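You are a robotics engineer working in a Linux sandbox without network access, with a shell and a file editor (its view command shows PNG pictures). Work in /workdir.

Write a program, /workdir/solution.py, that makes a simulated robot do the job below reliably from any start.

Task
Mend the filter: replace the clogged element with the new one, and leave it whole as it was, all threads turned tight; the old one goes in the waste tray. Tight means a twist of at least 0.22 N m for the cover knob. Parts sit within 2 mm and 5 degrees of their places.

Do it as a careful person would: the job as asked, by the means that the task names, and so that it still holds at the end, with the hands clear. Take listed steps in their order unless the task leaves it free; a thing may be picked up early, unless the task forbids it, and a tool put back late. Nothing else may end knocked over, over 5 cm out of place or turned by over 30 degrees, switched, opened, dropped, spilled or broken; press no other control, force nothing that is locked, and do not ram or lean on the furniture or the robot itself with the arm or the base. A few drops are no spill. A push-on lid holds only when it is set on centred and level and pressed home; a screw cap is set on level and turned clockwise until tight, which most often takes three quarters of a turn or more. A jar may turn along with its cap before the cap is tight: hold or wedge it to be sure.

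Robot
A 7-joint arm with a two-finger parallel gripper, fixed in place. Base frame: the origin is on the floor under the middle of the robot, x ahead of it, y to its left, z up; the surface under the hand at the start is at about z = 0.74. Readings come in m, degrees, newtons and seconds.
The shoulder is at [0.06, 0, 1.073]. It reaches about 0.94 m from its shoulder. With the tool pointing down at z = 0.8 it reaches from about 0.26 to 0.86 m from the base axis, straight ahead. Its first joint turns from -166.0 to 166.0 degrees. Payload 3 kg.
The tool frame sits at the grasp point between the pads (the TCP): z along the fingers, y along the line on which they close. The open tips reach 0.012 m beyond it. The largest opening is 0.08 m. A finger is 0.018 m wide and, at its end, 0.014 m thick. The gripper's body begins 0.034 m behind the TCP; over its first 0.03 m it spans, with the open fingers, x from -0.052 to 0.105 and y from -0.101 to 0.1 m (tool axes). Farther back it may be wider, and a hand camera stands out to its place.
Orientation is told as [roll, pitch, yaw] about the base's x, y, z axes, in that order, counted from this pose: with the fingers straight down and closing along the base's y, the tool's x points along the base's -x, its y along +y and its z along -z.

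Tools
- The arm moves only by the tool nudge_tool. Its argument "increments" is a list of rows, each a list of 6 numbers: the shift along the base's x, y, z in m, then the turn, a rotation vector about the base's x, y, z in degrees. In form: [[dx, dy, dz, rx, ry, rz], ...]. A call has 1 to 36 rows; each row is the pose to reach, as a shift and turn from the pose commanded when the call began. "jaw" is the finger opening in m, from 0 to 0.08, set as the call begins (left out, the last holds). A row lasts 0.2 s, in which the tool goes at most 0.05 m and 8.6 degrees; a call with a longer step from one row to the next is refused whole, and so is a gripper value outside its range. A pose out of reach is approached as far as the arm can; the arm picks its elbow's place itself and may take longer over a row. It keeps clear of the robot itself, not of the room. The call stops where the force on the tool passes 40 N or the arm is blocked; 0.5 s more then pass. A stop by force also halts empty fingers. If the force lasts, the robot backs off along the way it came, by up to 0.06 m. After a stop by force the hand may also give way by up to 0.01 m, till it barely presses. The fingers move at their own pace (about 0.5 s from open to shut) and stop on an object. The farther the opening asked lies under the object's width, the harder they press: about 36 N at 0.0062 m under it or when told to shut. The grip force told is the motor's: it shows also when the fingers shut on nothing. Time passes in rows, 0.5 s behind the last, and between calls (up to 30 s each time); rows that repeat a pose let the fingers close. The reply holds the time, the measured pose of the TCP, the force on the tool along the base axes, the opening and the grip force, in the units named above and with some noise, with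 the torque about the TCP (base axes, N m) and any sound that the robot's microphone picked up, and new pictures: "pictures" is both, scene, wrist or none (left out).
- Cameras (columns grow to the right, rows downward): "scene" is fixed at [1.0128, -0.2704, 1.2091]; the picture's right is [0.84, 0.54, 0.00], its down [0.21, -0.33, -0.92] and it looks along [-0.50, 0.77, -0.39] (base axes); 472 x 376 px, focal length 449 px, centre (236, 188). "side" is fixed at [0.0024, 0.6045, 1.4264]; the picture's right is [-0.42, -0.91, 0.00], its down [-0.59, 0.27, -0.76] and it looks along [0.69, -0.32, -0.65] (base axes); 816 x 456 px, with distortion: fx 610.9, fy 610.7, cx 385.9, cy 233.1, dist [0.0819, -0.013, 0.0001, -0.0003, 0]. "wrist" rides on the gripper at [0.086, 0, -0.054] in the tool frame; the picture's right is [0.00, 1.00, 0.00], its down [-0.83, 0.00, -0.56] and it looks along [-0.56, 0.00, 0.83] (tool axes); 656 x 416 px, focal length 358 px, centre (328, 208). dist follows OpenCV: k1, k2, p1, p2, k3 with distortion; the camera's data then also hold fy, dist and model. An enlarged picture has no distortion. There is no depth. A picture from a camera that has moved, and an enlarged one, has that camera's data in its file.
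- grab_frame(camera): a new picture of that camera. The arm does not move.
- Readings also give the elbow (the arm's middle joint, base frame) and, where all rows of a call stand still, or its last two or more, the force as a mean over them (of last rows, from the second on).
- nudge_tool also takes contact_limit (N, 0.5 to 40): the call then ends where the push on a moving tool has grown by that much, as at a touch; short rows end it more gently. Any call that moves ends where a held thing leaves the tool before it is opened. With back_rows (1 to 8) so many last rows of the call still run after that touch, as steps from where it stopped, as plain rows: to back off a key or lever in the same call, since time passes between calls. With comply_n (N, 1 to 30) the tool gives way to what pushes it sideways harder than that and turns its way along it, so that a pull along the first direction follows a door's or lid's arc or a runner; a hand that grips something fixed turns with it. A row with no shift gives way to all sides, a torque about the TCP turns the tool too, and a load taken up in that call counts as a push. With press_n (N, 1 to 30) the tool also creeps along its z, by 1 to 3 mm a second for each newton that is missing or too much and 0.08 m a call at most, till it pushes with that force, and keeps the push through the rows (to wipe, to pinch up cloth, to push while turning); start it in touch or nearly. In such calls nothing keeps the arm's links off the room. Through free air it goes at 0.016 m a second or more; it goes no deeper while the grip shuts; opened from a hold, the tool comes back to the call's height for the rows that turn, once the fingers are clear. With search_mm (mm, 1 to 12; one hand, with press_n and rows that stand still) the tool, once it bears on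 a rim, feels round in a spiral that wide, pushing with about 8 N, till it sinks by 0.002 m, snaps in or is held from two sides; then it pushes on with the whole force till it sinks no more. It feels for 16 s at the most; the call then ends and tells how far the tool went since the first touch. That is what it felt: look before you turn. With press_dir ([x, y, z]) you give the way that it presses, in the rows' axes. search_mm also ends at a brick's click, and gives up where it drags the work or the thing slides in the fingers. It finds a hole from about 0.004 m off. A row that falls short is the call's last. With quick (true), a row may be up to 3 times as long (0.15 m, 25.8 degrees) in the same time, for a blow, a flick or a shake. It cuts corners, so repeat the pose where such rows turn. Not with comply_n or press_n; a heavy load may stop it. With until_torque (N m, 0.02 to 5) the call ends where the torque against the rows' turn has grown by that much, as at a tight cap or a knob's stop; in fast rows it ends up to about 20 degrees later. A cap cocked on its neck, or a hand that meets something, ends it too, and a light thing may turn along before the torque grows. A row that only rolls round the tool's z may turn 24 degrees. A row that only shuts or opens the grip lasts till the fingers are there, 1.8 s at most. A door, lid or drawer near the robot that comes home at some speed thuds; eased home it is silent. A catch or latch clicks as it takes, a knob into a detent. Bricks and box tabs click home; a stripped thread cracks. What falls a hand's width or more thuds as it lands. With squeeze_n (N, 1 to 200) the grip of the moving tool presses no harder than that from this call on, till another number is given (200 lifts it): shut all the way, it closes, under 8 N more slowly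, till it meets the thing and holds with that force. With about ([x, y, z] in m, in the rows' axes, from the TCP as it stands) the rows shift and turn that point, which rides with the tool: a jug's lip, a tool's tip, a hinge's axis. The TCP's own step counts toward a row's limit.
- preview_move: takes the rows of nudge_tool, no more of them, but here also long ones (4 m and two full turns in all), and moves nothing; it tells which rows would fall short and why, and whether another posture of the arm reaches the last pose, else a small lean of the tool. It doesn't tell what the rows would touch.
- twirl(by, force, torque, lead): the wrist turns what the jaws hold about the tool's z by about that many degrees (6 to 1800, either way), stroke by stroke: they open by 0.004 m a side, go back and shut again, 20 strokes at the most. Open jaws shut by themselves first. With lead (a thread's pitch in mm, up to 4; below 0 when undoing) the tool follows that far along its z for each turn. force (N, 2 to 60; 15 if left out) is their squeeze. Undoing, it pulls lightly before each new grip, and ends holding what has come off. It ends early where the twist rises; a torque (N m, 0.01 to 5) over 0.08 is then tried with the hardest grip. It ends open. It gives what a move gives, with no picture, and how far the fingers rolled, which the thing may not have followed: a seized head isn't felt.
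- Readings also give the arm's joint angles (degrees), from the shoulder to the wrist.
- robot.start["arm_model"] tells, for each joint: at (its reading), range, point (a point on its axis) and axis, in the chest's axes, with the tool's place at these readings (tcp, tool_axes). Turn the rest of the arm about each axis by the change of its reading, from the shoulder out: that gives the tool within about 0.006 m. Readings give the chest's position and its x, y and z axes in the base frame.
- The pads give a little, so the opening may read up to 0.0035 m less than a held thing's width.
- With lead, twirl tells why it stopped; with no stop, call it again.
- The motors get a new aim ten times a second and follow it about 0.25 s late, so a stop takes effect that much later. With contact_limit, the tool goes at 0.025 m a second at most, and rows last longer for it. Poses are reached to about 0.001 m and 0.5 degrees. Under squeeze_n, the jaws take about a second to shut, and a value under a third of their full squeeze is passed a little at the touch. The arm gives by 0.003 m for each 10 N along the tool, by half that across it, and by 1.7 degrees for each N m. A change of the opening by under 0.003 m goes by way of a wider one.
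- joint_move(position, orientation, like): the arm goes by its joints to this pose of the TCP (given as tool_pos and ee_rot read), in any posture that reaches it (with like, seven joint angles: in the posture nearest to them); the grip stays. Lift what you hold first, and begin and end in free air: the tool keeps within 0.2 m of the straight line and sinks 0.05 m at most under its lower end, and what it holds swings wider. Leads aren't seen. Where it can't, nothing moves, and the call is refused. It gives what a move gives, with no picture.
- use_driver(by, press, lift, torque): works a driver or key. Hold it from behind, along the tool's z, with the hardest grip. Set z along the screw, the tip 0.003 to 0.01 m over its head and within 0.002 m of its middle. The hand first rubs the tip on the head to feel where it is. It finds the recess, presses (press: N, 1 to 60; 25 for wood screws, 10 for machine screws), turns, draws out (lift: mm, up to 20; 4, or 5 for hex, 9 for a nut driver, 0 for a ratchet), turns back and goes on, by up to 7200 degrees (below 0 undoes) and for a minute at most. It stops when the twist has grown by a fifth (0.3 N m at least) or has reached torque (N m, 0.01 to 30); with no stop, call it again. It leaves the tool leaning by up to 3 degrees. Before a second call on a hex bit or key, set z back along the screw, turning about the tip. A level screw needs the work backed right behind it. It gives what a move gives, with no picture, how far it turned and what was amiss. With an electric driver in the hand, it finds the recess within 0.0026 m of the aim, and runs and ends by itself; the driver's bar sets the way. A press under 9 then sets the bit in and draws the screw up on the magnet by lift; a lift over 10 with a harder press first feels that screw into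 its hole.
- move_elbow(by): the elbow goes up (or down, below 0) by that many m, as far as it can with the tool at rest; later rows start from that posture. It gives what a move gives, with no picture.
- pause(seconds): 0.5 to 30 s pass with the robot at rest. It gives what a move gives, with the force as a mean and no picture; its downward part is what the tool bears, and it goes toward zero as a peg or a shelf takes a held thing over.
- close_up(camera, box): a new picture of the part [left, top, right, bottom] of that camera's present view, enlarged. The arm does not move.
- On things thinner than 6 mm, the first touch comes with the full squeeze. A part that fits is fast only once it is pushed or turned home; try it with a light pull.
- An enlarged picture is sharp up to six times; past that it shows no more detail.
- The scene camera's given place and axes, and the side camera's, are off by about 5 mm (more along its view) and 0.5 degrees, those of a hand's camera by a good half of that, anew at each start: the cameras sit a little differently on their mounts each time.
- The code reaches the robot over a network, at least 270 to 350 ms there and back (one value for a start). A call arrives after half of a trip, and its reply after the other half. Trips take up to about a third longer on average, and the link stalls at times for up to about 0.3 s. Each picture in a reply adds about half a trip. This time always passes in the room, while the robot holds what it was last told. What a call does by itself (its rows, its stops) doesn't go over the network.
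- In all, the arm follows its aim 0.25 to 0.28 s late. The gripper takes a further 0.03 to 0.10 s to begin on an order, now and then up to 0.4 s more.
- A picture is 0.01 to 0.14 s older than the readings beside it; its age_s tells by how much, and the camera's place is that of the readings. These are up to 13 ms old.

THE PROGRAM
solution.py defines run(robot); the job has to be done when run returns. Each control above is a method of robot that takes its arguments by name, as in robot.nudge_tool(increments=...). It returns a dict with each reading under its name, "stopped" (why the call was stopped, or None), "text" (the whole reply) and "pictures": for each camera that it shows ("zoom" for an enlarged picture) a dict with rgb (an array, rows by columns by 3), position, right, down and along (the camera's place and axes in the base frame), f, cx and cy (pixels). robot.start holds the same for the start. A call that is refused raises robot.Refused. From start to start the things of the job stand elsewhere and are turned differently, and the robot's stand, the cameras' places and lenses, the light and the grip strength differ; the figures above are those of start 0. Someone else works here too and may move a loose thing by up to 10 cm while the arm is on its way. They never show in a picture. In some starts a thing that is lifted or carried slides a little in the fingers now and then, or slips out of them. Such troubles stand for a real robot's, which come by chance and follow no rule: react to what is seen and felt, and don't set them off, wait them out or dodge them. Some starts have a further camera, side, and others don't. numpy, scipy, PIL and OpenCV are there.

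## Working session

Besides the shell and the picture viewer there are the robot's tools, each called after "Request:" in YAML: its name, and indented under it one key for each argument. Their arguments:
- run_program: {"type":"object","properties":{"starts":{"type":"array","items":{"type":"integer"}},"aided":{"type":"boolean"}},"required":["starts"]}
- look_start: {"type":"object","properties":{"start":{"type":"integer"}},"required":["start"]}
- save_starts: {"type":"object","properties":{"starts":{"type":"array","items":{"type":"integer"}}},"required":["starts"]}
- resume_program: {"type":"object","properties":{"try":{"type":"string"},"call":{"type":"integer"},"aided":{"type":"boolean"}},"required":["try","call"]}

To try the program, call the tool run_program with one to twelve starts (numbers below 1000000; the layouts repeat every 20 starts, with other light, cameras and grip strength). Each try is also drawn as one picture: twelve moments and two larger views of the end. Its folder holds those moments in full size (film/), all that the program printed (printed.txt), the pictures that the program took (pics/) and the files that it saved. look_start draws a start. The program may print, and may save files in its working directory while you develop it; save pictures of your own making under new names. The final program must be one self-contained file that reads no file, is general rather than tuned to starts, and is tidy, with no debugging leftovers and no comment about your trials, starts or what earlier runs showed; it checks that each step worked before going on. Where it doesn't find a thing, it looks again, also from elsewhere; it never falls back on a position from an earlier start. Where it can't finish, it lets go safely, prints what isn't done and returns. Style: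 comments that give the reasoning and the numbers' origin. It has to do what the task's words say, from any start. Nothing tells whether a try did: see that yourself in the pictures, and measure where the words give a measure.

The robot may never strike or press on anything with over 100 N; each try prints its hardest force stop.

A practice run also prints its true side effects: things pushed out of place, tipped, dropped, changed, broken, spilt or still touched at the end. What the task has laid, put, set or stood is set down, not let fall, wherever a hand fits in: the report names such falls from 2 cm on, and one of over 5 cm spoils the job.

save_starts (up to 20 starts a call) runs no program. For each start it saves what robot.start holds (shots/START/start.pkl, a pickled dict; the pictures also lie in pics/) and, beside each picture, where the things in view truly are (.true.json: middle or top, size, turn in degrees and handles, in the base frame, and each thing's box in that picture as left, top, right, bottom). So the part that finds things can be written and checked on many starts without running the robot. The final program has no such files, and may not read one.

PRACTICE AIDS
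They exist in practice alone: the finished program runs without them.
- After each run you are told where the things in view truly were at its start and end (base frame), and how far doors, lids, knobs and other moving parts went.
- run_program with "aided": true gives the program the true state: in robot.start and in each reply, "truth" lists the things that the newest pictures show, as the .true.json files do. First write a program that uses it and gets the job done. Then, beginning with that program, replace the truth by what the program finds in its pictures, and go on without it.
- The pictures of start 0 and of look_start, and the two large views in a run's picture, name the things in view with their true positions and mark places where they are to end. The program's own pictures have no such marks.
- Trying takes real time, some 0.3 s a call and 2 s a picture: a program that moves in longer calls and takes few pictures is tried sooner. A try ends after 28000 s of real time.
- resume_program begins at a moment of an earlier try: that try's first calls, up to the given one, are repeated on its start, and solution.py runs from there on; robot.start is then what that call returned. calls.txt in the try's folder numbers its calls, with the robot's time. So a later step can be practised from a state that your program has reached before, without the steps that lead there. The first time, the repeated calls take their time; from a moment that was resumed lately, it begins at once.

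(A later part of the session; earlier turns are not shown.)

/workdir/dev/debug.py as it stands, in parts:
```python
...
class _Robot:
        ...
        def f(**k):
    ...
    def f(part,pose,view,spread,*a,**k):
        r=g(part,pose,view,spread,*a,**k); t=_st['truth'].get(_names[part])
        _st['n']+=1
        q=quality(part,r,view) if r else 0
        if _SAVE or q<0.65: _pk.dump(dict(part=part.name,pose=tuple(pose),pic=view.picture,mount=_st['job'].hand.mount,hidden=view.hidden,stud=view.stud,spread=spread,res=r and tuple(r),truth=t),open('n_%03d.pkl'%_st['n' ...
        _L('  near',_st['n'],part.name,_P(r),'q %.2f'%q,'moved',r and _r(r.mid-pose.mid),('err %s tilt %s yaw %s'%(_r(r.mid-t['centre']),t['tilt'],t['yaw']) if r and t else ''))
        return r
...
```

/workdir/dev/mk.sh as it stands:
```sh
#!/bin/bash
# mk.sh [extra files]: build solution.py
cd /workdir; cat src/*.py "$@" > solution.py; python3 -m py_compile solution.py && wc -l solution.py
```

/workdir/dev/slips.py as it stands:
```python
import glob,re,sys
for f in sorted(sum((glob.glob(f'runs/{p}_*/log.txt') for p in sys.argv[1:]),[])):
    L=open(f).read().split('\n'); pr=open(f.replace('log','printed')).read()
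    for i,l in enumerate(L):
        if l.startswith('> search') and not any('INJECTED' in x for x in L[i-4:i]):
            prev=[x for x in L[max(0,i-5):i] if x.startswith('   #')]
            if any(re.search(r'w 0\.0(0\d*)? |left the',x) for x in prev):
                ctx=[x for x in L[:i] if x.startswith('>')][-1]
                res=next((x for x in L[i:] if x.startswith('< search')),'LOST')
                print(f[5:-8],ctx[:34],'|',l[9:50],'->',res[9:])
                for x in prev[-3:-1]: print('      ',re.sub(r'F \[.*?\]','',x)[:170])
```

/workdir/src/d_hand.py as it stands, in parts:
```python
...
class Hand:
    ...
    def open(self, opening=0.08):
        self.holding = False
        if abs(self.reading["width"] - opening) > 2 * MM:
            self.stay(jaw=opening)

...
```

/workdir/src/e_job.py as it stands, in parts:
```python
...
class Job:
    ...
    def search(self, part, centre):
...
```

Request:
run_program:
  starts: [333,433,753,813,656,696,716,576,873]
  aided: true

```text
start 333: the program ran to its end; ended at 59 s after 28 calls; force stops 0; side effects: none; picture: runs/043_start333/film.png
truly, at the start (base frame, m): new element middle [0.041, 0.622, 0.763], turned -176.0 degrees; filter cover middle [0.2, 0.59, 0.794], turned 0.0 degrees; cover knob middle [0.2, 0.59, 0.833], turned 0.0 degrees; waste tray inside top [0.505, 0.595, 0.744], turned 32.0 degrees
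truly, at the end (base frame, m): new element middle [0.041, 0.622, 0.763], turned -176.0 degrees; filter cover middle [0.2, 0.59, 0.794], turned 0.0 degrees; cover knob middle [0.2, 0.59, 0.833], turned 0.0 degrees; waste tray inside top [0.505, 0.595, 0.744], turned 32.0 degrees; waste tray middle [0.505, 0.595, 0.755], turned 32.0 degrees
stud err [0.6, 0.5, 0.2] new err [1.1, 0.1, 0.5] tray err [1.1, 2.9] 0 j0 [64.7, -42.2, 48.0, 138.3, 31.1, 75.2, 95.5]

start 433: the program ran to its end; ended at 56 s after 29 calls; force stops 0; side effects: none; picture: runs/043_start433/film.png
truly, at the start (base frame, m): new element middle [0.041, 0.622, 0.763], turned -176.0 degrees; filter cover middle [0.2, 0.59, 0.794], turned 0.0 degrees; cover knob middle [0.2, 0.59, 0.833], turned 0.0 degrees; waste tray inside top [0.504, 0.595, 0.744], turned 32.0 degrees
truly, at the end (base frame, m): new element middle [0.041, 0.622, 0.763], turned -176.0 degrees; filter cover middle [0.2, 0.59, 0.794], turned 0.0 degrees; cover knob middle [0.2, 0.59, 0.833], turned 0.0 degrees; waste tray inside top [0.504, 0.595, 0.744], turned 32.0 degrees; waste tray middle [0.504, 0.595, 0.755], turned 32.0 degrees
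stud err [0.4, 0.1, -1.0] new err [1.2, -0.6, 1.2] tray err [2.3, 2.9] 179 j0 [53.6, -38.9, 60.7, 137.9, 36.1, 68.2, 92.7]

start 753: the program ran to its end; ended at 63 s after 29 calls; force stops 0; side effects: none; picture: runs/043_start753/film.png
truly, at the start (base frame, m): new element middle [0.041, 0.622, 0.763], turned -176.0 degrees; filter cover middle [0.2, 0.59, 0.794], turned 0.0 degrees; cover knob middle [0.2, 0.59, 0.833], turned 0.0 degrees; waste tray inside top [0.505, 0.595, 0.744], turned 32.0 degrees
truly, at the end (base frame, m): new element middle [0.041, 0.622, 0.763], turned -176.0 degrees; filter cover middle [0.2, 0.59, 0.794], turned 0.0 degrees; cover knob middle [0.2, 0.59, 0.833], turned 0.0 degrees; waste tray inside top [0.505, 0.595, 0.744], turned 32.0 degrees; waste tray middle [0.505, 0.595, 0.755], turned 32.0 degrees
stud err [0.1, -0.8, -0.5] new err [0.4, -1.5, 0.6] tray err [0.5, 1.9] 0 j0 [57.6, -41.0, 59.6, 144.4, 38.6, 65.2, 91.2]

start 813: the program ran to its end; ended at 58 s after 29 calls; force stops 0; side effects: none; picture: runs/043_start813/film.png
truly, at the start (base frame, m): new element middle [0.041, 0.622, 0.763], turned -176.0 degrees; filter cover middle [0.2, 0.59, 0.794], turned 0.0 degrees; cover knob middle [0.2, 0.59, 0.833], turned 0.0 degrees; waste tray inside top [0.505, 0.595, 0.744], turned 32.0 degrees
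truly, at the end (base frame, m): new element middle [0.041, 0.622, 0.763], turned -176.0 degrees; filter cover middle [0.2, 0.59, 0.794], turned 0.0 degrees; cover knob middle [0.2, 0.59, 0.833], turned 0.0 degrees; waste tray inside top [0.505, 0.595, 0.744], turned 32.0 degrees; waste tray middle [0.505, 0.595, 0.755], turned 32.0 degrees
stud err [0.4, -0.1, -0.2] new err [0.9, -0.9, 1.3] tray err [0.9, 2.4] 0 j0 [56.2, -42.7, 51.7, 131.9, 32.7, 79.8, 92.6]

start 656: the program ran to its end; ended at 66 s after 31 calls; force stops 0; side effects: none; picture: runs/043_start656/film.png
truly, at the start (base frame, m): new element middle [0.053, 0.659, 0.763], turned 175.0 degrees; filter cover middle [0.2, 0.64, 0.794], turned 0.0 degrees; cover knob middle [0.2, 0.64, 0.833], turned 0.0 degrees; waste tray inside top [0.476, 0.64, 0.744], turned -13.0 degrees
truly, at the end (base frame, m): new element middle [0.053, 0.659, 0.763], turned 175.0 degrees; filter cover middle [0.2, 0.64, 0.794], turned 0.0 degrees; cover knob middle [0.2, 0.64, 0.833], turned 0.0 degrees; waste tray inside top [0.476, 0.64, 0.744], turned -13.0 degrees; waste tray middle [0.476, 0.64, 0.755], turned -13.0 degrees
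stud err [-0.4, -0.2, -0.6] new err [-0.6, -0.4, 1.2] tray err [-0.9, 1.1] 179 j0 [62.9, -35.3, 49.8, 130.3, 27.1, 75.9, 99.8]

start 696: the program ran to its end; ended at 63 s after 28 calls; force stops 0; side effects: none; picture: runs/043_start696/film.png
truly, at the start (base frame, m): new element middle [0.053, 0.659, 0.763], turned 175.0 degrees; filter cover middle [0.2, 0.64, 0.794], turned 0.0 degrees; cover knob middle [0.2, 0.64, 0.833], turned 0.0 degrees; waste tray inside top [0.476, 0.64, 0.744], turned -13.0 degrees
truly, at the end (base frame, m): new element middle [0.053, 0.659, 0.763], turned 175.0 degrees; filter cover middle [0.2, 0.64, 0.794], turned 0.0 degrees; cover knob middle [0.2, 0.64, 0.833], turned 0.0 degrees; waste tray inside top [0.476, 0.64, 0.744], turned -13.0 degrees; waste tray middle [0.476, 0.64, 0.755], turned -13.0 degrees
stud err [0.4, -0.3, -0.1] new err [0.0, 0.0, 0.1] tray err [-0.3, 0.8] 0 j0 [62.4, -42.2, 50.3, 139.2, 32.6, 73.7, 94.0]

start 716: the program ran to its end; ended at 66 s after 32 calls; force stops 0; side effects: none; picture: runs/043_start716/film.png
truly, at the start (base frame, m): new element middle [0.053, 0.659, 0.763], turned 175.0 degrees; filter cover middle [0.2, 0.64, 0.794], turned 0.0 degrees; cover knob middle [0.2, 0.64, 0.833], turned 0.0 degrees; waste tray inside top [0.476, 0.64, 0.744], turned -13.0 degrees
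truly, at the end (base frame, m): new element middle [0.053, 0.659, 0.763], turned 175.0 degrees; filter cover middle [0.2, 0.64, 0.794], turned 0.0 degrees; cover knob middle [0.2, 0.64, 0.833], turned 0.0 degrees; waste tray inside top [0.476, 0.64, 0.744], turned -13.0 degrees; waste tray middle [0.476, 0.64, 0.755], turned -13.0 degrees
stud err [0.5, -0.2, -0.5] new err [0.2, -0.3, -0.0] tray err [-0.1, 0.3] 0 j0 [55.2, -45.6, 54.9, 143.8, 38.1, 71.2, 85.9]

start 576: the program ran to its end; ended at 52 s after 26 calls; force stops 0; side effects: none; picture: runs/043_start576/film.png
truly, at the start (base frame, m): new element middle [0.053, 0.659, 0.763], turned 175.0 degrees; filter cover middle [0.2, 0.64, 0.794], turned 0.0 degrees; cover knob middle [0.2, 0.64, 0.833], turned 0.0 degrees; waste tray inside top [0.476, 0.64, 0.744], turned -13.0 degrees
truly, at the end (base frame, m): new element middle [0.053, 0.659, 0.763], turned 175.0 degrees; filter cover middle [0.2, 0.64, 0.794], turned 0.0 degrees; cover knob middle [0.2, 0.64, 0.833], turned 0.0 degrees; waste tray inside top [0.476, 0.64, 0.744], turned -13.0 degrees; waste tray middle [0.476, 0.64, 0.755], turned -13.0 degrees
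stud err [0.1, 0.2, -0.7] new err [0.3, 0.2, 1.2] tray err [-0.4, 1.6] 179 j0 [83.0, -8.7, 30.0, 125.3, 4.9, 62.3, 110.5]

start 873: the program ran to its end; ended at 57 s after 27 calls; force stops 0; side effects: none; picture: runs/043_start873/film.png
truly, at the start (base frame, m): new element middle [0.041, 0.622, 0.763], turned -176.0 degrees; filter cover middle [0.2, 0.59, 0.794], turned 0.0 degrees; cover knob middle [0.2, 0.59, 0.833], turned 0.0 degrees; waste tray inside top [0.505, 0.595, 0.744], turned 32.0 degrees
truly, at the end (base frame, m): new element middle [0.041, 0.622, 0.763], turned -176.0 degrees; filter cover middle [0.2, 0.59, 0.794], turned 0.0 degrees; cover knob middle [0.2, 0.59, 0.833], turned 0.0 degrees; waste tray inside top [0.505, 0.595, 0.744], turned 32.0 degrees; waste tray middle [0.505, 0.595, 0.755], turned 32.0 degrees
stud err [0.9, -0.5, -0.8] new err [1.1, -1.0, -0.0] tray err [1.3, 2.2] 0 j0 [125.3, 5.8, -14.6, 117.4, 1.7, 57.0, 109.8]
```

```bash
cd /workdir; dev/mk.sh; cp solution.py keep/v4.py; dev/mk.sh dev/debug.py
```

```text
1373 solution.py
1429 solution.py
```

Request:
run_program:
  starts: [50100,50101,50102,50103,50104,50105,50106,50107,50108,50109,50110,50111]

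```text
start 50100: the program ran to its end; ended at 896 s after 327 calls; force stops 1, the hardest at 40 N; side effects: none; picture: runs/044_start50100/film.png
truly, at the start (base frame, m): new element middle [0.515, 0.57, 0.763], turned -135.0 degrees; filter cover middle [0.559, 0.417, 0.794], turned -45.0 degrees; cover knob middle [0.559, 0.417, 0.833], turned -45.0 degrees; waste tray inside top [0.696, 0.264, 0.744], turned -63.0 degrees
truly, at the end (base frame, m): new element middle [0.559, 0.417, 0.777], turned -135.0 degrees; filter cover middle [0.558, 0.418, 0.794], turned -52.0 degrees; cover knob middle [0.559, 0.417, 0.833], turned -45.0 degrees; clogged element middle [0.697, 0.265, 0.767], turned -70.0 degrees; waste tray inside top [0.696, 0.264, 0.744], turned -63.0 degrees; waste tray middle [0.696, 0.264, 0.755], turned -63.0 degrees; filter leaflet middle [0.854, 0.537, 0.873], turned -43.0 degrees
Done: find the filter, the new element and the tray.
Done: undo the knob.
The cover slipped out of the fingers; looking for it.
Done: take the cover off.
Done: put the clogged element in the tray.
Done: fit the new element.
Done: fit the cover.
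Done: screw the knob on.
The knob holds 0.24 N m.
Done: turn the knob tight.
Done: see that the clogged element is still in the tray.

start 50101: the program ran to its end; ended at 868 s after 306 calls; force stops 0; side effects: none; picture: runs/044_start50101/film.png
truly, at the start (base frame, m): new element middle [0.473, 0.144, 0.763], turned -168.0 degrees; filter cover middle [0.59, -0.05, 0.794], turned -90.0 degrees; cover knob middle [0.59, -0.05, 0.833], turned -90.0 degrees; waste tray inside top [0.578, -0.281, 0.744], turned -87.0 degrees
truly, at the end (base frame, m): new element middle [0.59, -0.05, 0.777], turned -168.0 degrees; filter cover middle [0.59, -0.05, 0.794], turned -90.0 degrees; cover knob middle [0.59, -0.05, 0.833], turned -90.0 degrees; clogged element middle [0.58, -0.282, 0.767], turned -116.0 degrees; waste tray inside top [0.578, -0.281, 0.744], turned -87.0 degrees; waste tray middle [0.578, -0.281, 0.755], turned -87.0 degrees
Done: find the filter, the new element and the tray.
Done: undo the knob.
Done: take the cover off.
Done: put the clogged element in the tray.
Done: fit the new element.
Done: fit the cover.
Done: screw the knob on.
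The knob holds 0.28 N m.
Done: turn the knob tight.
Done: see that the clogged element is still in the tray.

start 50102: the program ran to its end; ended at 885 s after 325 calls; force stops 0; side effects: none; picture: runs/044_start50102/film.png
truly, at the start (base frame, m): new element middle [0.166, 0.555, 0.763], turned 87.0 degrees; filter cover middle [0.488, 0.417, 0.794], turned -45.0 degrees; cover knob middle [0.488, 0.417, 0.833], turned -45.0 degrees; waste tray inside top [0.661, 0.2, 0.744], turned -61.0 degrees
truly, at the end (base frame, m): new element middle [0.488, 0.418, 0.777], turned 87.0 degrees; filter cover middle [0.488, 0.418, 0.794], turned -45.0 degrees; cover knob middle [0.488, 0.417, 0.833], turned -51.0 degrees; clogged element middle [0.662, 0.202, 0.767], turned -73.0 degrees; waste tray inside top [0.661, 0.2, 0.744], turned -61.0 degrees; waste tray middle [0.661, 0.2, 0.755], turned -61.0 degrees
Done: find the filter, the new element and the tray.
Done: undo the knob.
Done: take the cover off.
Done: put the clogged element in the tray.
Done: fit the new element.
Done: fit the cover.
Done: screw the knob on.
The knob holds 0.22 N m.
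Done: turn the knob tight.
Done: see that the clogged element is still in the tray.

start 50103: the program ran to its end; ended at 1232 s after 543 calls; force stops 1, the hardest at 40 N; side effects: none; picture: runs/044_start50103/film.png
truly, at the start (base frame, m): new element middle [0.574, 0.167, 0.763], turned 96.0 degrees; filter cover middle [0.59, -0.05, 0.794], turned -90.0 degrees; cover knob middle [0.59, -0.05, 0.833], turned -90.0 degrees; waste tray inside top [0.66, -0.381, 0.744], turned -59.0 degrees
truly, at the end (base frame, m): new element middle [0.59, -0.05, 0.777], turned 97.0 degrees; filter cover middle [0.59, -0.05, 0.794], turned -91.0 degrees; cover knob middle [0.59, -0.05, 0.833], turned 0.0 degrees; clogged element middle [0.662, -0.383, 0.767], turned -120.0 degrees; waste tray inside top [0.66, -0.381, 0.744], turned -59.0 degrees; waste tray middle [0.66, -0.381, 0.755], turned -59.0 degrees
Done: find the filter, the new element and the tray.
Done: undo the knob.
Done: take the cover off.
Done: put the clogged element in the tray.
Done: fit the new element.
Done: fit the cover.
Done: screw the knob on.
The knob holds 0.26 N m.
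Done: turn the knob tight.
Done: see that the clogged element is still in the tray.

start 50104: the program ran to its end; ended at 885 s after 314 calls; force stops 2, the hardest at 40 N; side effects: none; picture: runs/044_start50104/film.png
truly, at the start (base frame, m): new element middle [0.686, 0.411, 0.763], turned -90.0 degrees; filter cover middle [0.594, 0.311, 0.794], turned -45.0 degrees; cover knob middle [0.594, 0.311, 0.833], turned -45.0 degrees; waste tray inside top [0.866, 0.067, 0.744], turned -52.0 degrees
truly, at the end (base frame, m): new element middle [0.594, 0.311, 0.777], turned -89.0 degrees; filter cover middle [0.594, 0.312, 0.794], turned -45.0 degrees; cover knob middle [0.594, 0.311, 0.833], turned -46.0 degrees; clogged element middle [0.842, 0.065, 0.767], turned -86.0 degrees; waste tray inside top [0.866, 0.067, 0.744], turned -52.0 degrees; waste tray middle [0.866, 0.067, 0.755], turned -52.0 degrees; filter leaflet middle [0.889, 0.464, 0.873], turned -35.0 degrees
Done: find the filter, the new element and the tray.
Done: undo the knob.
Done: take the cover off.
Done: put the clogged element in the tray.
Done: fit the new element.
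Done: fit the cover.
Done: screw the knob on.
The knob holds 0.26 N m.
Done: turn the knob tight.
Done: see that the clogged element is still in the tray.

start 50105: the program ran to its end; ended at 897 s after 326 calls; force stops 4, the hardest at 40 N; side effects: none; picture: runs/044_start50105/film.png
truly, at the start (base frame, m): new element middle [0.484, 0.207, 0.763], turned 63.0 degrees; filter cover middle [0.59, -0.15, 0.794], turned -90.0 degrees; cover knob middle [0.59, -0.15, 0.833], turned -90.0 degrees; waste tray inside top [0.521, -0.424, 0.744], turned -90.0 degrees; waste tray middle [0.521, -0.424, 0.755], turned -90.0 degrees
truly, at the end (base frame, m): new element middle [0.59, -0.15, 0.777], turned 63.0 degrees; filter cover middle [0.59, -0.15, 0.794], turned -90.0 degrees; cover knob middle [0.59, -0.15, 0.833], turned -93.0 degrees; clogged element middle [0.522, -0.423, 0.767], turned -129.0 degrees; waste tray inside top [0.521, -0.424, 0.744], turned -90.0 degrees; waste tray middle [0.521, -0.424, 0.755], turned -90.0 degrees
Done: find the filter, the new element and the tray.
Done: undo the knob.
Done: take the cover off.
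Done: put the clogged element in the tray.
Done: fit the new element.
Done: fit the cover.
Done: screw the knob on.
The knob holds 0.36 N m.
Done: turn the knob tight.
Done: see that the clogged element is still in the tray.

start 50106: the program ran to its end; ended at 1096 s after 493 calls; force stops 2, the hardest at 40 N; side effects: none; picture: runs/044_start50106/film.png
truly, at the start (base frame, m): new element middle [0.706, 0.005, 0.763], turned 54.0 degrees; filter cover middle [0.59, -0.15, 0.794], turned -90.0 degrees; cover knob middle [0.59, -0.15, 0.833], turned -90.0 degrees; waste tray inside top [0.544, -0.357, 0.744], turned -64.0 degrees
truly, at the end (base frame, m): new element middle [0.59, -0.15, 0.777], turned 48.0 degrees; filter cover middle [0.59, -0.15, 0.794], turned -94.0 degrees; cover knob middle [0.59, -0.15, 0.833], turned 91.0 degrees; clogged element middle [0.547, -0.358, 0.767], turned -123.0 degrees; waste tray inside top [0.544, -0.357, 0.744], turned -64.0 degrees; waste tray middle [0.544, -0.357, 0.755], turned -64.0 degrees; filter leaflet middle [0.859, -0.206, 0.873], turned -88.0 degrees
Done: find the filter, the new element and the tray.
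Done: undo the knob.
Done: take the cover off.
Done: put the clogged element in the tray.
The new element slipped out of the fingers; looking for it.
Done: fit the new element.
Done: fit the cover.
Done: screw the knob on.
The knob holds 0.24 N m.
Done: turn the knob tight.
Done: see that the clogged element is still in the tray.

start 50107: the program ran to its end; ended at 1121 s after 472 calls; force stops 2, the hardest at 40 N; side effects: none; picture: runs/044_start50107/film.png
truly, at the start (base frame, m): new element middle [0.598, 0.082, 0.763], turned 167.0 degrees; filter cover middle [0.59, -0.1, 0.794], turned -90.0 degrees; cover knob middle [0.59, -0.1, 0.833], turned -90.0 degrees; waste tray inside top [0.591, -0.32, 0.744], turned -121.0 degrees
truly, at the end (base frame, m): new element middle [0.59, -0.101, 0.777], turned 167.0 degrees; filter cover middle [0.59, -0.1, 0.794], turned -93.0 degrees; cover knob middle [0.59, -0.1, 0.833], turned 93.0 degrees; clogged element middle [0.593, -0.317, 0.767], turned -118.0 degrees; waste tray inside top [0.591, -0.32, 0.744], turned -121.0 degrees; waste tray middle [0.591, -0.32, 0.755], turned -121.0 degrees; filter leaflet middle [0.936, -0.136, 0.873], turned -91.0 degrees
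Done: find the filter, the new element and the tray.
Done: undo the knob.
Done: take the cover off.
Done: put the clogged element in the tray.
Done: fit the new element.
The cover slipped out of the fingers; looking for it.
Done: fit the cover.
Done: screw the knob on.
The knob holds 0.28 N m.
Done: turn the knob tight.
Done: see that the clogged element is still in the tray.

start 50108: the program ran to its end; ended at 888 s after 319 calls; force stops 0; side effects: none; picture: runs/044_start50108/film.png
truly, at the start (base frame, m): new element middle [0.718, 0.351, 0.763], turned 90.0 degrees; filter cover middle [0.59, 0.0, 0.794], turned -90.0 degrees; cover knob middle [0.59, 0.0, 0.833], turned -90.0 degrees; waste tray inside top [0.547, -0.326, 0.744], turned -104.0 degrees
truly, at the end (base frame, m): new element middle [0.59, -0.001, 0.777], turned 90.0 degrees; filter cover middle [0.59, 0.0, 0.794], turned -91.0 degrees; cover knob middle [0.59, 0.0, 0.833], turned -94.0 degrees; clogged element middle [0.549, -0.325, 0.767], turned -121.0 degrees; waste tray inside top [0.547, -0.326, 0.744], turned -104.0 degrees; waste tray middle [0.547, -0.326, 0.755], turned -104.0 degrees
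Done: find the filter, the new element and the tray.
Done: undo the knob.
Done: take the cover off.
Done: put the clogged element in the tray.
Done: fit the new element.
Done: fit the cover.
Done: screw the knob on.
The knob holds 0.30 N m.
Done: turn the knob tight.
Done: see that the clogged element is still in the tray.

start 50109: the program ran to its end; ended at 961 s after 341 calls; force stops 0; side effects: none; picture: runs/044_start50109/film.png
truly, at the start (base frame, m): new element middle [0.589, -0.021, 0.763], turned 63.0 degrees; filter cover middle [0.59, -0.2, 0.794], turned -90.0 degrees; cover knob middle [0.59, -0.2, 0.833], turned -90.0 degrees; waste tray inside top [0.62, -0.444, 0.744], turned -102.0 degrees
truly, at the end (base frame, m): new element middle [0.59, -0.201, 0.777], turned 65.0 degrees; filter cover middle [0.59, -0.2, 0.794], turned -90.0 degrees; cover knob middle [0.59, -0.2, 0.833], turned -90.0 degrees; clogged element middle [0.622, -0.445, 0.767], turned -132.0 degrees; waste tray inside top [0.62, -0.444, 0.744], turned -102.0 degrees; waste tray middle [0.62, -0.444, 0.755], turned -102.0 degrees; filter leaflet middle [0.869, -0.132, 0.873], turned -108.0 degrees
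Done: find the filter, the new element and the tray.
Done: undo the knob.
Done: take the cover off.
The clogged element slipped out of the fingers; looking for it.
Done: put the clogged element in the tray.
The new element slipped out of the fingers; looking for it.
Done: fit the new element.
Done: fit the cover.
Done: screw the knob on.
The knob holds 0.28 N m.
Done: turn the knob tight.
Done: see that the clogged element is still in the tray.

start 50110: the program ran to its end; ended at 916 s after 333 calls; force stops 0; side effects: none; picture: runs/044_start50110/film.png
truly, at the start (base frame, m): new element middle [0.39, 0.612, 0.763], turned 103.0 degrees; filter cover middle [0.488, 0.488, 0.794], turned -45.0 degrees; cover knob middle [0.488, 0.488, 0.833], turned -45.0 degrees; waste tray inside top [0.655, 0.227, 0.744], turned -47.0 degrees; waste tray middle [0.655, 0.227, 0.755], turned -47.0 degrees
truly, at the end (base frame, m): new element middle [0.488, 0.488, 0.777], turned 103.0 degrees; filter cover middle [0.488, 0.488, 0.794], turned -45.0 degrees; cover knob middle [0.488, 0.488, 0.833], turned 128.0 degrees; clogged element middle [0.657, 0.228, 0.767], turned -71.0 degrees; waste tray inside top [0.655, 0.227, 0.744], turned -47.0 degrees; waste tray middle [0.655, 0.227, 0.755], turned -47.0 degrees
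Done: find the filter, the new element and the tray.
Done: undo the knob.
Done: take the cover off.
The clogged element slipped out of the fingers; looking for it.
Done: put the clogged element in the tray.
Done: fit the new element.
Done: fit the cover.
Done: screw the knob on.
The knob holds 0.28 N m.
Done: turn the knob tight.
Done: see that the clogged element is still in the tray.

start 50111: the program ran to its end; ended at 877 s after 322 calls; force stops 0; side effects: none; picture: runs/044_start50111/film.png
truly, at the start (base frame, m): new element middle [0.329, 0.589, 0.763], turned 75.0 degrees; filter cover middle [0.488, 0.417, 0.794], turned -45.0 degrees; cover knob middle [0.488, 0.417, 0.833], turned -45.0 degrees; waste tray inside top [0.818, 0.319, 0.744], turned -50.0 degrees
truly, at the end (base frame, m): new element middle [0.488, 0.417, 0.777], turned 75.0 degrees; filter cover middle [0.488, 0.417, 0.794], turned -46.0 degrees; cover knob middle [0.488, 0.417, 0.833], turned -49.0 degrees; clogged element middle [0.795, 0.31, 0.767], turned -69.0 degrees; waste tray inside top [0.818, 0.319, 0.744], turned -50.0 degrees; waste tray middle [0.818, 0.319, 0.755], turned -50.0 degrees; filter leaflet middle [0.604, 0.67, 0.873], turned -52.0 degrees
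Done: find the filter, the new element and the tray.
Done: undo the knob.
Done: take the cover off.
Done: put the clogged element in the tray.
Done: fit the new element.
Done: fit the cover.
Done: screw the knob on.
The knob holds 0.28 N m.
Done: turn the knob tight.
Done: see that the clogged element is still in the tray.
```

```bash
cd /workdir; for s in 50103 50106 50107; do echo == $s; grep -E "^[<>] (put_aside|discard|fit|run_down|held_twist|tighten|check_waste|search|take|lower)" runs/044_start$s/log.txt | cut -c1-70 | sed 's/wall.*//' | tr '\n' ';' ; echo; done; python3 dev/slips.py 044 | grep "^044" | cut -c1-170
```

```text
== 50103
> search new element [589.4, -49.5, 738.8] #17 ;< search [572.6, 166.8, 763.8] tilt 0.1@1;> put_aside knob #32 ;< put_aside True;> put_aside cover #65 ;< put_aside True;> discard #91 ;< discard True;> fit new element #124 ;> take new element [573.1, 167.4, 761.9] tilt 0.3@-9 #127 ;< take True;> lower_onto_stud new element #138 ;< lower_onto_stud True;< fit True;> fit cover #154 ;> take cover [450.9, -10.8, 762.1] tilt 0.1@-5 #157 ;< take True;> lower_onto_stud cover #168 ;< lower_onto_stud True;< fit True;> run_down #183 ;> fit knob #183 ;> take knob [448.9, -129.1, 754.3] tilt 1.7@-49 #186 ;< take True;> lower_onto_stud knob #197 ;< lower_onto_stud True;< fit True;< run_down True;> tighten #228 ;> held_twist #270 ;< tighten True;> check_waste #538 ;< check_waste True;
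== 50106
> search new element [590.1, -150.8, 739.8] #13 ;< search [705.5, 4.2, 763.8] tilt 0.2@-49;> put_aside knob #22 ;< put_aside True;> put_aside cover #52 ;< put_aside True;> discard #79 ;< discard True;> fit new element #111 ;> take new element [705.7, 4.5, 762.5] tilt 0.3@51 #114 ;> search new element [705.0, 2.9, 777.8] #124 ;< search [705.6, -7.9, 762.4] tilt 0.3@35;> fit new element #131 ;> take new element [705.3, -8.1, 762.5] tilt 0.3@51 #134 ;< take True;> lower_onto_stud new element #144 ;< lower_onto_stud True;< fit True;> fit cover #159 ;> take cover [450.1, -191.2, 763.1] tilt 0.1@40 #162 ;< take True;> lower_onto_stud cover #174 ;< lower_onto_stud True;< fit True;> run_down #189 ;> fit knob #189 ;> take knob [449.3, -71.2, 754.7] tilt 0.8@-34 #192 ;< take True;> lower_onto_stud knob #203 ;< lower_onto_stud True;< fit True;< run_down True;> tighten #236 ;> held_twist #278 ;< tighten True;> check_waste #486 ;< check_waste True;
== 50107
> search new element [589.5, -100.0, 740.0] #16 ;< search [597.4, 82.4, 764.2] tilt 0.3@19;> put_aside knob #24 ;< put_aside True;> put_aside cover #55 ;< put_aside True;> discard #81 ;< discard True;> fit new element #113 ;> take new element [598.0, 82.5, 762.7] tilt 0.3@39 #116 ;< take True;> lower_onto_stud new element #127 ;< lower_onto_stud True;< fit True;> fit cover #142 ;> take cover [450.0, -141.9, 763.6] tilt 0.2@-167 #145 ;< take False;< fit False;> fit cover #152 ;> search cover [450.0, -141.9, 763.6] #156 ;< search [361.9, -115.1, 763.9] tilt 0.5@-79;> take cover [361.9, -115.1, 763.9] tilt 0.5@-79 #161 ;< take True;> lower_onto_stud cover #171 ;> search cover [476.4, -106.2, 803.6] #174 ;< search [387.6, -108.8, 763.7] tilt 0.3@-138;> fit cover #179 ;> take cover [387.5, -108.8, 763.7] tilt 0.2@-143 #181 ;<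 take True;> lower_onto_stud cover #192 ;< lower_onto_stud True;< fit True;> run_down #209 ;> fit knob #209 ;> take knob [447.8, -20.3, 756.2] tilt 1.6@-1 #211 ;< take True;> lower_onto_stud knob #222 ;< lower_onto_stud True;< fit True;< run_down True;> tighten #252 ;> held_twist #295 ;< tighten True;> check_waste #467 ;< check_waste True;
044_start50100 > plan_grip cover [558.1, 416.8, 7 | cover [558.3, 417.4, 867.3] #65 wall 364 -> [557.9, 416.9, 793.9] tilt 0.5@-47
044_start50106 > plan_grip new element [705.7, 4. | new element [705.0, 2.9, 777.8] #124 wall -> [705.6, -7.9, 762.4] tilt 0.3@35
044_start50107 > lower_onto_stud cover #171 wall  | cover [476.4, -106.2, 803.6] #174 wall 56 -> [387.6, -108.8, 763.7] tilt 0.3@-138
044_start50109 > plan_grip clogged element [589.7 | clogged element [588.9, -198.9, 835.2] #9 -> [589.8, -199.6, 776.4] tilt 0.3@-76
044_start50109 > plan_grip new element [589.4, -2 | new element [590.2, -20.6, 778.3] #143 wa -> [590.4, -20.1, 762.2] tilt 0.5@12
044_start50110 > plan_grip clogged element [487.3 | clogged element [488.4, 488.6, 842.3] #99 -> [487.1, 487.1, 776.5] tilt 0.4@65
```

```bash
cd /workdir; python3 - <<'EOF'
import re,numpy as np
for s in (50103,50106,50107,50102):
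    t=open(f'runs/044_start{s}/log.txt').read()
    print('==',s)
    a=t.index('> run_down'); b=t.index('> held_twist')
    for l in t[a:b].split('\n'):
        if 'twirl' in l: print(re.sub(r"\{.*?\}|F \[.*?\]",'',l)[:200])
    print('  strokes',[ (m.group(1),m.group(2)[:12]) for m in re.finditer(r'nudge 8  [\d.]+ \[.*?\] \[.*?, .*?, (.*?)\] F \[.*?\] w [\d.]+ (.*)',t[t.index('> tighten'):b])])
    out=[]
    L=t[b:t.index('< held_twist')].split('\n')[1:]
    for l,n in zip(L,L[1:]):
        m=re.search(r'\] \[.*?, .*?, (.*?)\] F .* w ([\d.]+)',l); v=[float(x) for x in re.match(r'([-\d. ]*)',n).group(1).split()]
        if m and v: out.append('%s:%.2f(%d)w%.1f'%(m.group(1),np.mean(v),len(v),float(m.group(2))*1000))
    print('  ',' '.join(out))
EOF
```

```text
== 50103
   #222 twirl 0  650.3 [590.8, -49.7, 843.2] [0.1, 0.4, -140.2]  w 0.0536  ['fingers rolled: 1040.0'] [27, 23, -31, 130, 23, 32, 119]
   #223 twirl 0  714.1 [590.2, -49.8, 840.6] [0.2, -0.3, -140.7]  w 0.0536  ['fingers rolled: 900.0'] [29, 24, -33, 130, 24, 32, 119]
   #224 twirl 0  750.1 [589.9, -50.1, 839.6] [0.0, -0.2, 36.9]  w 0.0527 the twist at the wrist rose to the torque asked for ['fingers rolled: 233.0'] [-7, 20, 1, 131, -1, 29, -42]
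  strokes [('-49.9', '  '), ('-49.8', '  '), ('-49.9', '  '), ('-50.4', '  '), ('31.2', 'stopped in r'), ('-50.0', '  ')]
   44.6:0.22(40)w34.8 42.2:0.20(40)w35.1 40.4:0.17(29)w35.2 38.1:0.14(15)w35.3 36.2:0.11(9)w35.4 34.3:0.10(8)w35.2 32.0:0.10(7)w35.2 29.9:0.07(4)w35.2 27.7:0.04(4)w35.2 26.0:0.04(4)w35.2 23.9:-0.05(2)w35.1 21.7:-0.14(2)w34.9 19.5:-0.05(2)w34.9 17.4:-0.08(2)w34.7 16.1:0.20(40)w34.5 14.5:0.26(40)w34.6
== 50106
   #229 twirl 0  626.6 [590.0, -150.3, 844.7] [0.2, 0.4, -159.8]  w 0.0536  ['fingers rolled: 1060.0'] [-126, -63, 105, 122, 73, 64, 100]
   #230 twirl 0  688.8 [590.1, -150.2, 842.1] [0.0, -0.5, -160.0]  w 0.0536  ['fingers rolled: 900.0'] [-126, -64, 105, 121, 73, 64, 101]
   #231 twirl 0  723.5 [589.4, -150.2, 841.0] [0.0, 0.5, 33.3]  w 0.0528 the twist at the wrist rose to the torque asked for ['fingers rolled: 208.0'] [-136, -43, 120, 123, 54, 47, -84]
  strokes [('8.1', 'stopped in r'), ('-50.4', '  '), ('34.2', 'stopped in r'), ('-50.2', '  '), ('-50.4', '  '), ('-50.3', '  ')]
   44.6:0.20(40)w34.8 42.2:0.19(40)w35.1 40.2:0.07(5)w35.4 38.1:0.14(16)w35.3 36.1:0.11(8)w35.6 34.1:0.12(9)w35.6 31.8:0.12(8)w35.6 29.7:0.07(5)w35.6 27.9:0.08(6)w35.6 25.6:-0.04(2)w35.4 23.7:0.01(4)w35.1 21.7:-0.12(1)w35.2 19.5:-0.06(2)w34.7 17.7:-0.12(2)w34.3 16.2:0.24(40)w34.3
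== 50107
   #246 twirl 0  682.1 [590.1, -100.1, 846.2] [-0.4, -0.3, -150.5]  w 0.0537  ['fingers rolled: 1050.0'] [30, 26, -40, 128, 30, 36, 119]
   #247 twirl 0  745.6 [590.9, -100.1, 844.1] [-0.1, 0.2, -150.8]  w 0.0537  ['fingers rolled: 900.0'] [31, 27, -40, 128, 32, 35, 118]
   #248 twirl 0  780.9 [589.8, -100.2, 843.2] [0.0, -0.6, 31.4]  w 0.0527 the twist at the wrist rose to the torque asked for ['fingers rolled: 233.0'] [-6, 20, -4, 130, 4, 30, -45]
  strokes [('-50.8', '  '), ('-50.8', '  '), ('-51.0', '  '), ('-51.1', '  '), ('-4.3', 'stopped in r'), ('45.1', '  '), ('-50.4', '  ')]
   43.7:0.16(26)w34.9 41.9:0.16(23)w34.8 39.9:0.12(8)w34.9 38.0:0.12(11)w35.0 36.0:0.11(8)w35.4 33.9:0.02(3)w35.4 31.7:0.02(4)w35.4 29.5:0.00(2)w35.2 27.6:0.04(3)w35.1 25.8:0.04(3)w35.0 23.8:-0.01(2)w35.0 21.5:-0.12(1)w34.6 19.7:-0.08(1)w34.4 18.1:0.15(18)w34.3 16.4:0.28(40)w34.5
== 50102
   #220 twirl 0  613.3 [488.0, 418.0, 844.0] [0.1, -0.2, -85.2]  w 0.0538  ['fingers rolled: 1030.0'] [65, 30, -21, 116, 16, 37, 119]
   #221 twirl 0  676.8 [488.0, 416.8, 842.3] [-0.7, -0.6, -85.5]  w 0.0538  ['fingers rolled: 900.0'] [64, 30, -20, 116, 16, 38, 119]
   #222 twirl 0  713.6 [488.0, 417.5, 841.9] [0.3, 0.5, 77.2]  w 0.0538 the twist at the wrist rose to the torque asked for ['fingers rolled: 234.0'] [31, 29, 13, 116, -11, 37, -26]
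  strokes [('-4.3', '  '), ('-5.0', '  '), ('-5.1', '  '), ('-5.0', '  '), ('-5.3', '  '), ('-5.8', '  ')]
   87.8:-0.09(1)w34.6 85.9:0.01(2)w34.4 84.5:0.22(40)w34.4
```

```bash
cd /workdir; ls -t dev | head -40 | tr '\n' ' '; echo; python3 - <<'EOF'
import re,glob,numpy as np
for f in sorted(glob.glob('runs/03[02]_*/log.txt')+glob.glob('runs/029_*/log.txt')):
    t=open(f).read()
    if '< tighten' not in t: continue
    a=t.rindex('> run_down'); seg=t[a:]
    y=[(m.group(1)) for m in re.finditer(r'near \d+ knob .*? yaw ([-\d.]+)',seg)]
    rolled=re.findall(r'fingers rolled: ([\d.]+)',seg)
    print(f[5:-8],y[-6:],rolled,re.findall(r'holds ([\d.]+)',open(f.replace('log','printed')).read()))
EOF
```

```text
exp_unwind.py only_prepare.py slips.py debug.py unw.py t12.py inject.py torque.py fake.py t11.py t10.py sub.py nv.py mk.sh t9.py t8.py t1.py truth.py collect3.py t7.py t6.py t3.py t5.py t4.py t2.py hough.py geo.py vis0.py dump.py lib0.py mont.py 
029_start21 ['-47.0', '-46.0', '-73.0', '-73.0', '-73.0', '-92.0'] ['1040.0', '900.0', '234.0'] ['0.27']
029_start22 ['0.0', '0.0', '-27.0', '-27.0', '-27.0', '-45.0'] ['1030.0', '900.0', '234.0'] ['0.28']
029_start23 ['-105.0', '-105.0', '-132.0', '-132.0', '-132.0', '-152.0'] ['1040.0', '900.0', '233.0'] ['0.28']
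029_start24 ['21.0', '21.0', '-4.0', '-4.0', '-4.0', '-23.0'] ['1050.0', '900.0', '234.0'] ['0.28']
029_start25 ['135.0', '135.0', '107.0', '107.0', '107.0', '87.0'] ['1050.0', '900.0', '234.0'] ['0.26']
029_start27 ['150.0', '150.0', '122.0', '122.0', '122.0', '106.0'] ['1050.0', '900.0', '293.0'] ['0.26']
029_start28 ['-11.0', '-11.0', '-38.0', '-38.0', '-38.0', '-55.0'] ['990.0', '900.0', '286.0'] ['0.23']
029_start29 ['-91.0', '-91.0', '-117.0', '-117.0', '-117.0', '-136.0'] ['1060.0', '900.0', '207.0'] ['0.25']
032_start33 ['-91.0', '-91.0', '-114.0', '-114.0', '-114.0', '-136.0'] ['1050.0', '890.0', '233.0'] ['0.30']
032_start34 ['96.0', '96.0', '75.0', '75.0', '75.0', '54.0'] ['1030.0', '900.0', '305.0'] ['0.24']
032_start36 ['99.0', '99.0', '73.0', '73.0', '73.0', '53.0'] ['1040.0', '900.0', '234.0'] ['0.26']
032_start40 ['-46.0', '-46.0', '-64.0', '-64.0', '-64.0', '-90.0'] ['1030.0', '900.0', '233.0'] ['0.23']
032_start43 ['179.0', '179.0', '155.0', '155.0', '155.0', '133.0'] ['990.0', '900.0', '285.0'] ['0.22']
032_start52 ['0.0', '0.0', '-30.0', '-30.0', '-30.0', '-47.0'] ['1050.0', '900.0', '233.0'] ['0.26']
032_start55 ['-1.0', '0.0', '-29.0', '-29.0', '-29.0', '-49.0'] ['1030.0', '900.0', '233.0'] ['0.24']
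```

```bash
cd /workdir; cat dev/torque.py | cut -c1-200 | head -50; for d in $(grep -l "def run" runs/0*/solution.py | xargs grep -l "torque test\|TORQUE" 2>/dev/null); do echo $d; done; ls runs | cut -c1-3 | uniq -c | tr '\n' ' '
```

```text
def run(robot):
    hand = Hand(robot)
    out = open('log.txt', 'w')
    def P(*a): print(*a, file=out, flush=True)
    def knob():
        for cam in ('scene', 'wrist'):
            t = [t for t in robot.grab_frame(camera=cam)['truth'] if 'knob' in t['name']]
            if t: return t[0]
    t = knob(); c = np.array(t['centre']); y0 = t['yaw']; facing = y0 + 90
    def past(): return round(wrap(y0 - knob()['yaw']))
    def tz(n):
        z = []
        for _ in range(n):
            hand.call('pause', seconds=0.5); z.append(hand.reading['ft_torque'][2])
        return round(float(np.mean(z)), 2)
    def roll(by, step):
        n = math.ceil(abs(by) / step)
        hand.yaw += by; hand.aim_turn = orientation(hand.yaw, 0)
        s = hand.call('nudge_tool', increments=[[0, 0, 0, 0, 0, by * (i + 1) / n] for i in range(n)])
        return s[:50], [l for l in hand.reading['text'].split('\n') if 'hear' in l]
    def at(yaw):
        hand.open(0.056)
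        hand.follow([[*(c + UP * 0.006), hand.yaw + wrap(yaw - hand.yaw), 0]], 0.01)
        hand.follow([[*(c + UP * 0.006), hand.yaw, 0]], 0.01)
    hand.follow(hand.route(c + UP * 0.1, facing, 0)); at(facing)
    hand.shut(0.0364); hand.holding = False; roll(70, 8); at(facing)
    P('twirl', hand.twirl(by=1800, force=20, lead=THREAD_LEAD, torque=0.35), past())
    v = int(round(t['centre'][0] * 1e3 + t['centre'][1] * 1e3 + robot.start['pictures']['wrist']['f']))
    res = []
    for step in (8, 8, 8, 12, 12, 12, 16, 16, 16):
        at(facing + 45)
        hand.stay(5, jaw=0, squeeze_n=36); f = hand.reading['gripper_force']
        r = roll(-96, step)
        res.append((step, 'STOP' if r[0] else '', past(), *r[1]))
    P(f, res)
    at(facing + 45); hand.stay(5, jaw=0, squeeze_n=36)
    scan = []
    for k in range(45):
        roll(-2, 2); z = []
        while len(z) < 40 and (not z or np.mean(z) > 0.24 - 0.28 / math.sqrt(len(z))):
            hand.call('pause', seconds=0.5); z.append(hand.reading['ft_torque'][2])
        scan.append((len(z), round(float(np.mean(z)), 2)))
        if len(z) == 40 and np.mean(z) >= 0.24: break
    P(scan, round(np.std(z), 2), past())
    hand.open(); hand.rise(1.0)
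      1 002       1 003       1 004       1 005       1 006       1 007       1 008      12 009       1 010       1 011       1 012       1 013       4 014      12 015      12 016       1 017       1 018       1 019       1 020       1 021       1 022       1 023      12 024      12 025      12 026      10 027      12 028      12 029       1 030       1 031      12 032      12 033      12 034       6 036       2 037       2 038       2 039       7 042       9 043      12 044 
```

```bash
cd /workdir; for f in runs/027_*/log.txt; do echo $f; cut -c1-420 $f; done | head -44
```

```text
runs/027_start0/log.txt
twirl the twist at the wrist rose to the torque asked for 22
36.0 [(8, '', 33), (8, '', 37), (8, '', 37), (12, '', 39), (12, '', 40), (12, '', 40), (16, '', 42), (16, '', 42), (16, '', 44)]
[(2, 0.04), (1, -0.17), (2, -0.09), (3, 0.03), (1, -0.11), (2, -0.03), (4, 0.08), (40, 0.28)] 0.19 44
runs/027_start15/log.txt
twirl the twist at the wrist rose to the torque asked for 22
31.9 [(8, '', 30), (8, '', 35), (8, '', 35), (12, '', 36), (12, '', 37), (12, '', 38), (16, '', 40), (16, '', 40), (16, '', 41)]
[(2, 0.02), (2, -0.12), (1, -0.07), (1, -0.1), (1, -0.27), (23, 0.18), (40, 0.23), (5, 0.09), (37, 0.19), (40, 0.2), (9, 0.12), (28, 0.18), (4, 0.07), (4, 0.08), (7, 0.12), (1, -0.06), (3, 0.01), (1, -0.06), (1, -0.16), (1, -0.15), (2, -0.13), (8, 0.12), (40, 0.32)] 0.22 44
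runs/027_start16/log.txt
twirl the twist at the wrist rose to the torque asked for 21
28.0 [(8, '', 31), (8, '', 32), (8, '', 33), (12, '', 34), (12, '', 35), (12, '', 36), (16, '', 38), (16, '', 38), (16, '', 39)]
[(4, 0.06), (1, -0.07), (1, -0.07), (2, -0.14), (4, 0.09), (40, 0.26)] 0.18 40
runs/027_start19/log.txt
twirl the twist at the wrist rose to the torque asked for 21
28.7 [(8, '', 30), (8, '', 32), (8, '', 33), (12, 'STOP', 33), (12, '', 34), (12, '', 35), (16, '', 36), (16, '', 37), (16, '', 39)]
[(2, -0.05), (1, -0.05), (2, -0.1), (1, -0.15), (12, 0.15), (40, 0.24), (16, 0.17), (16, 0.16), (12, 0.15), (5, 0.07), (8, 0.13), (5, 0.09), (6, 0.11), (4, 0.08), (2, -0.01), (2, 0.03), (3, 0.03), (3, 0.01), (2, 0.0), (2, -0.02), (14, 0.15), (40, 0.23), (40, 0.2), (17, 0.17), (8, 0.13), (3, 0.04), (7, 0.13), (5, 0.1), (1, -0.06), (6, 0.12), (3, 0.05), (3, -0.03), (2, 0.01), (2, -0.09), (1, -0.09), (3, 0.02), (40, 0.2
runs/027_start3/log.txt
twirl the twist at the wrist rose to the torque asked for 21
29.8 [(8, '', 30), (8, '', 33), (8, '', 34), (12, '', 36), (12, '', 37), (12, '', 38), (16, '', 40), (16, 'STOP', 40), (16, '', 40)]
[(2, 0.01), (2, -0.01), (1, -0.11), (2, 0.01), (19, 0.17), (40, 0.24), (40, 0.31)] 0.12 40
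runs/027_start41/log.txt
twirl the twist at the wrist rose to the torque asked for 20
29.7 [(8, '', 29), (8, '', 34), (8, '', 35), (12, '', 36), (12, '', 37), (12, '', 37), (16, '', 38), (16, '', 39), (16, '', 40)]
[(2, -0.01), (1, -0.07), (1, -0.16), (1, -0.16), (6, 0.1), (40, 0.21), (40, 0.23), (16, 0.16), (5, 0.09), (4, 0.08), (3, -0.01), (13, 0.15), (3, 0.02), (4, 0.04), (5, 0.06), (1, -0.07), (3, -0.02), (2, 0.01), (2, -0.11), (1, -0.06), (6, 0.1), (40, 0.27)] 0.12 42
runs/027_start6/log.txt
twirl the twist at the wrist rose to the torque asked for 23
38.6 [(8, '', 39), (8, '', 39), (8, '', 39), (12, '', 41), (12, '', 42), (12, 'STOP', 42), (16, 'STOP', 42), (16, '', 44), (16, 'STOP', 44)]
[(3, -0.02), (3, 0.03), (2, -0.11), (2, 0.04), (2, -0.07), (1, -0.06), (4, 0.03), (40, 0.26)] 0.16 44
runs/027_start7/log.txt
twirl the twist at the wrist rose to the torque asked for 22
30.3 [(8, '', 31), (8, '', 34), (8, '', 34), (12, '', 35), (12, '', 36), (12, '', 37), (16, '', 39), (16, '', 39), (16, '', 40)]
[(2, 0.01), (1, -0.09), (2, -0.11), (2, -0.05), (15, 0.16), (40, 0.25)] 0.11 40
runs/027_start8/log.txt
twirl the twist at the wrist rose to the torque asked for 22
33.4 [(8, '', 32), (8, '', 36), (8, '', 36), (12, '', 37), (12, '', 38), (12, '', 38), (16, '', 40), (16, 'STOP', 40), (16, '', 41)]
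[(4, 0.03), (2, -0.0), (1, -0.08), (1, -0.08), (1, -0.16), (8, 0.12), (40, 0.27)] 0.13 42
runs/027_start9/log.txt
twirl the twist at the wrist rose to the torque asked for 22
29.6 [(8, '', 34), (8, '', 34), (8, 'STOP', 35), (12, '', 35), (12, '', 37), (12, '', 38), (16, '', 40), (16, '', 40), (16, '', 40)]
[(3, 0.06), (1, -0.05), (2, -0.03), (2, -0.12), (2, -0.1), (8, 0.12), (40, 0.22), (4, 0.09), (35, 0.19), (16, 0.16), (7, 0.09), (4, 0.04), (3, 0.07), (4, 0.08), (3, 0.05), (5, 0.04), (1, -0.11), (1, -0.1), (2, -0.06), (2, -0.04), (5, 0.08), (3, 0.07), (25, 0.18), (40, 0.23), (14, 0.16), (6, 0.12), (4, 0.09), (7, 0.13), (9, 0.13), (1, -0.11), (3, 0.03), (2, -0.06), (2, 0.04), (1, -0.06), (1, -0.28), (1, -0.26), (10, 0
```

```bash
cd /workdir; ls; cat dev/mk.sh; wc -l src/*; cat src/*.py | diff - keep/v4.py && echo same
```

```text
__pycache__
dev
keep
pics
runs
shots
solution.py
src
start0
#!/bin/bash
# mk.sh [extra files]: build solution.py
cd /workdir; cat src/*.py "$@" > solution.py; python3 -m py_compile solution.py && wc -l solution.py
   90 src/a_head.py
  106 src/b_parts.py
  336 src/c_vision.py
  214 src/d_hand.py
  627 src/e_job.py
 1373 total
same
```

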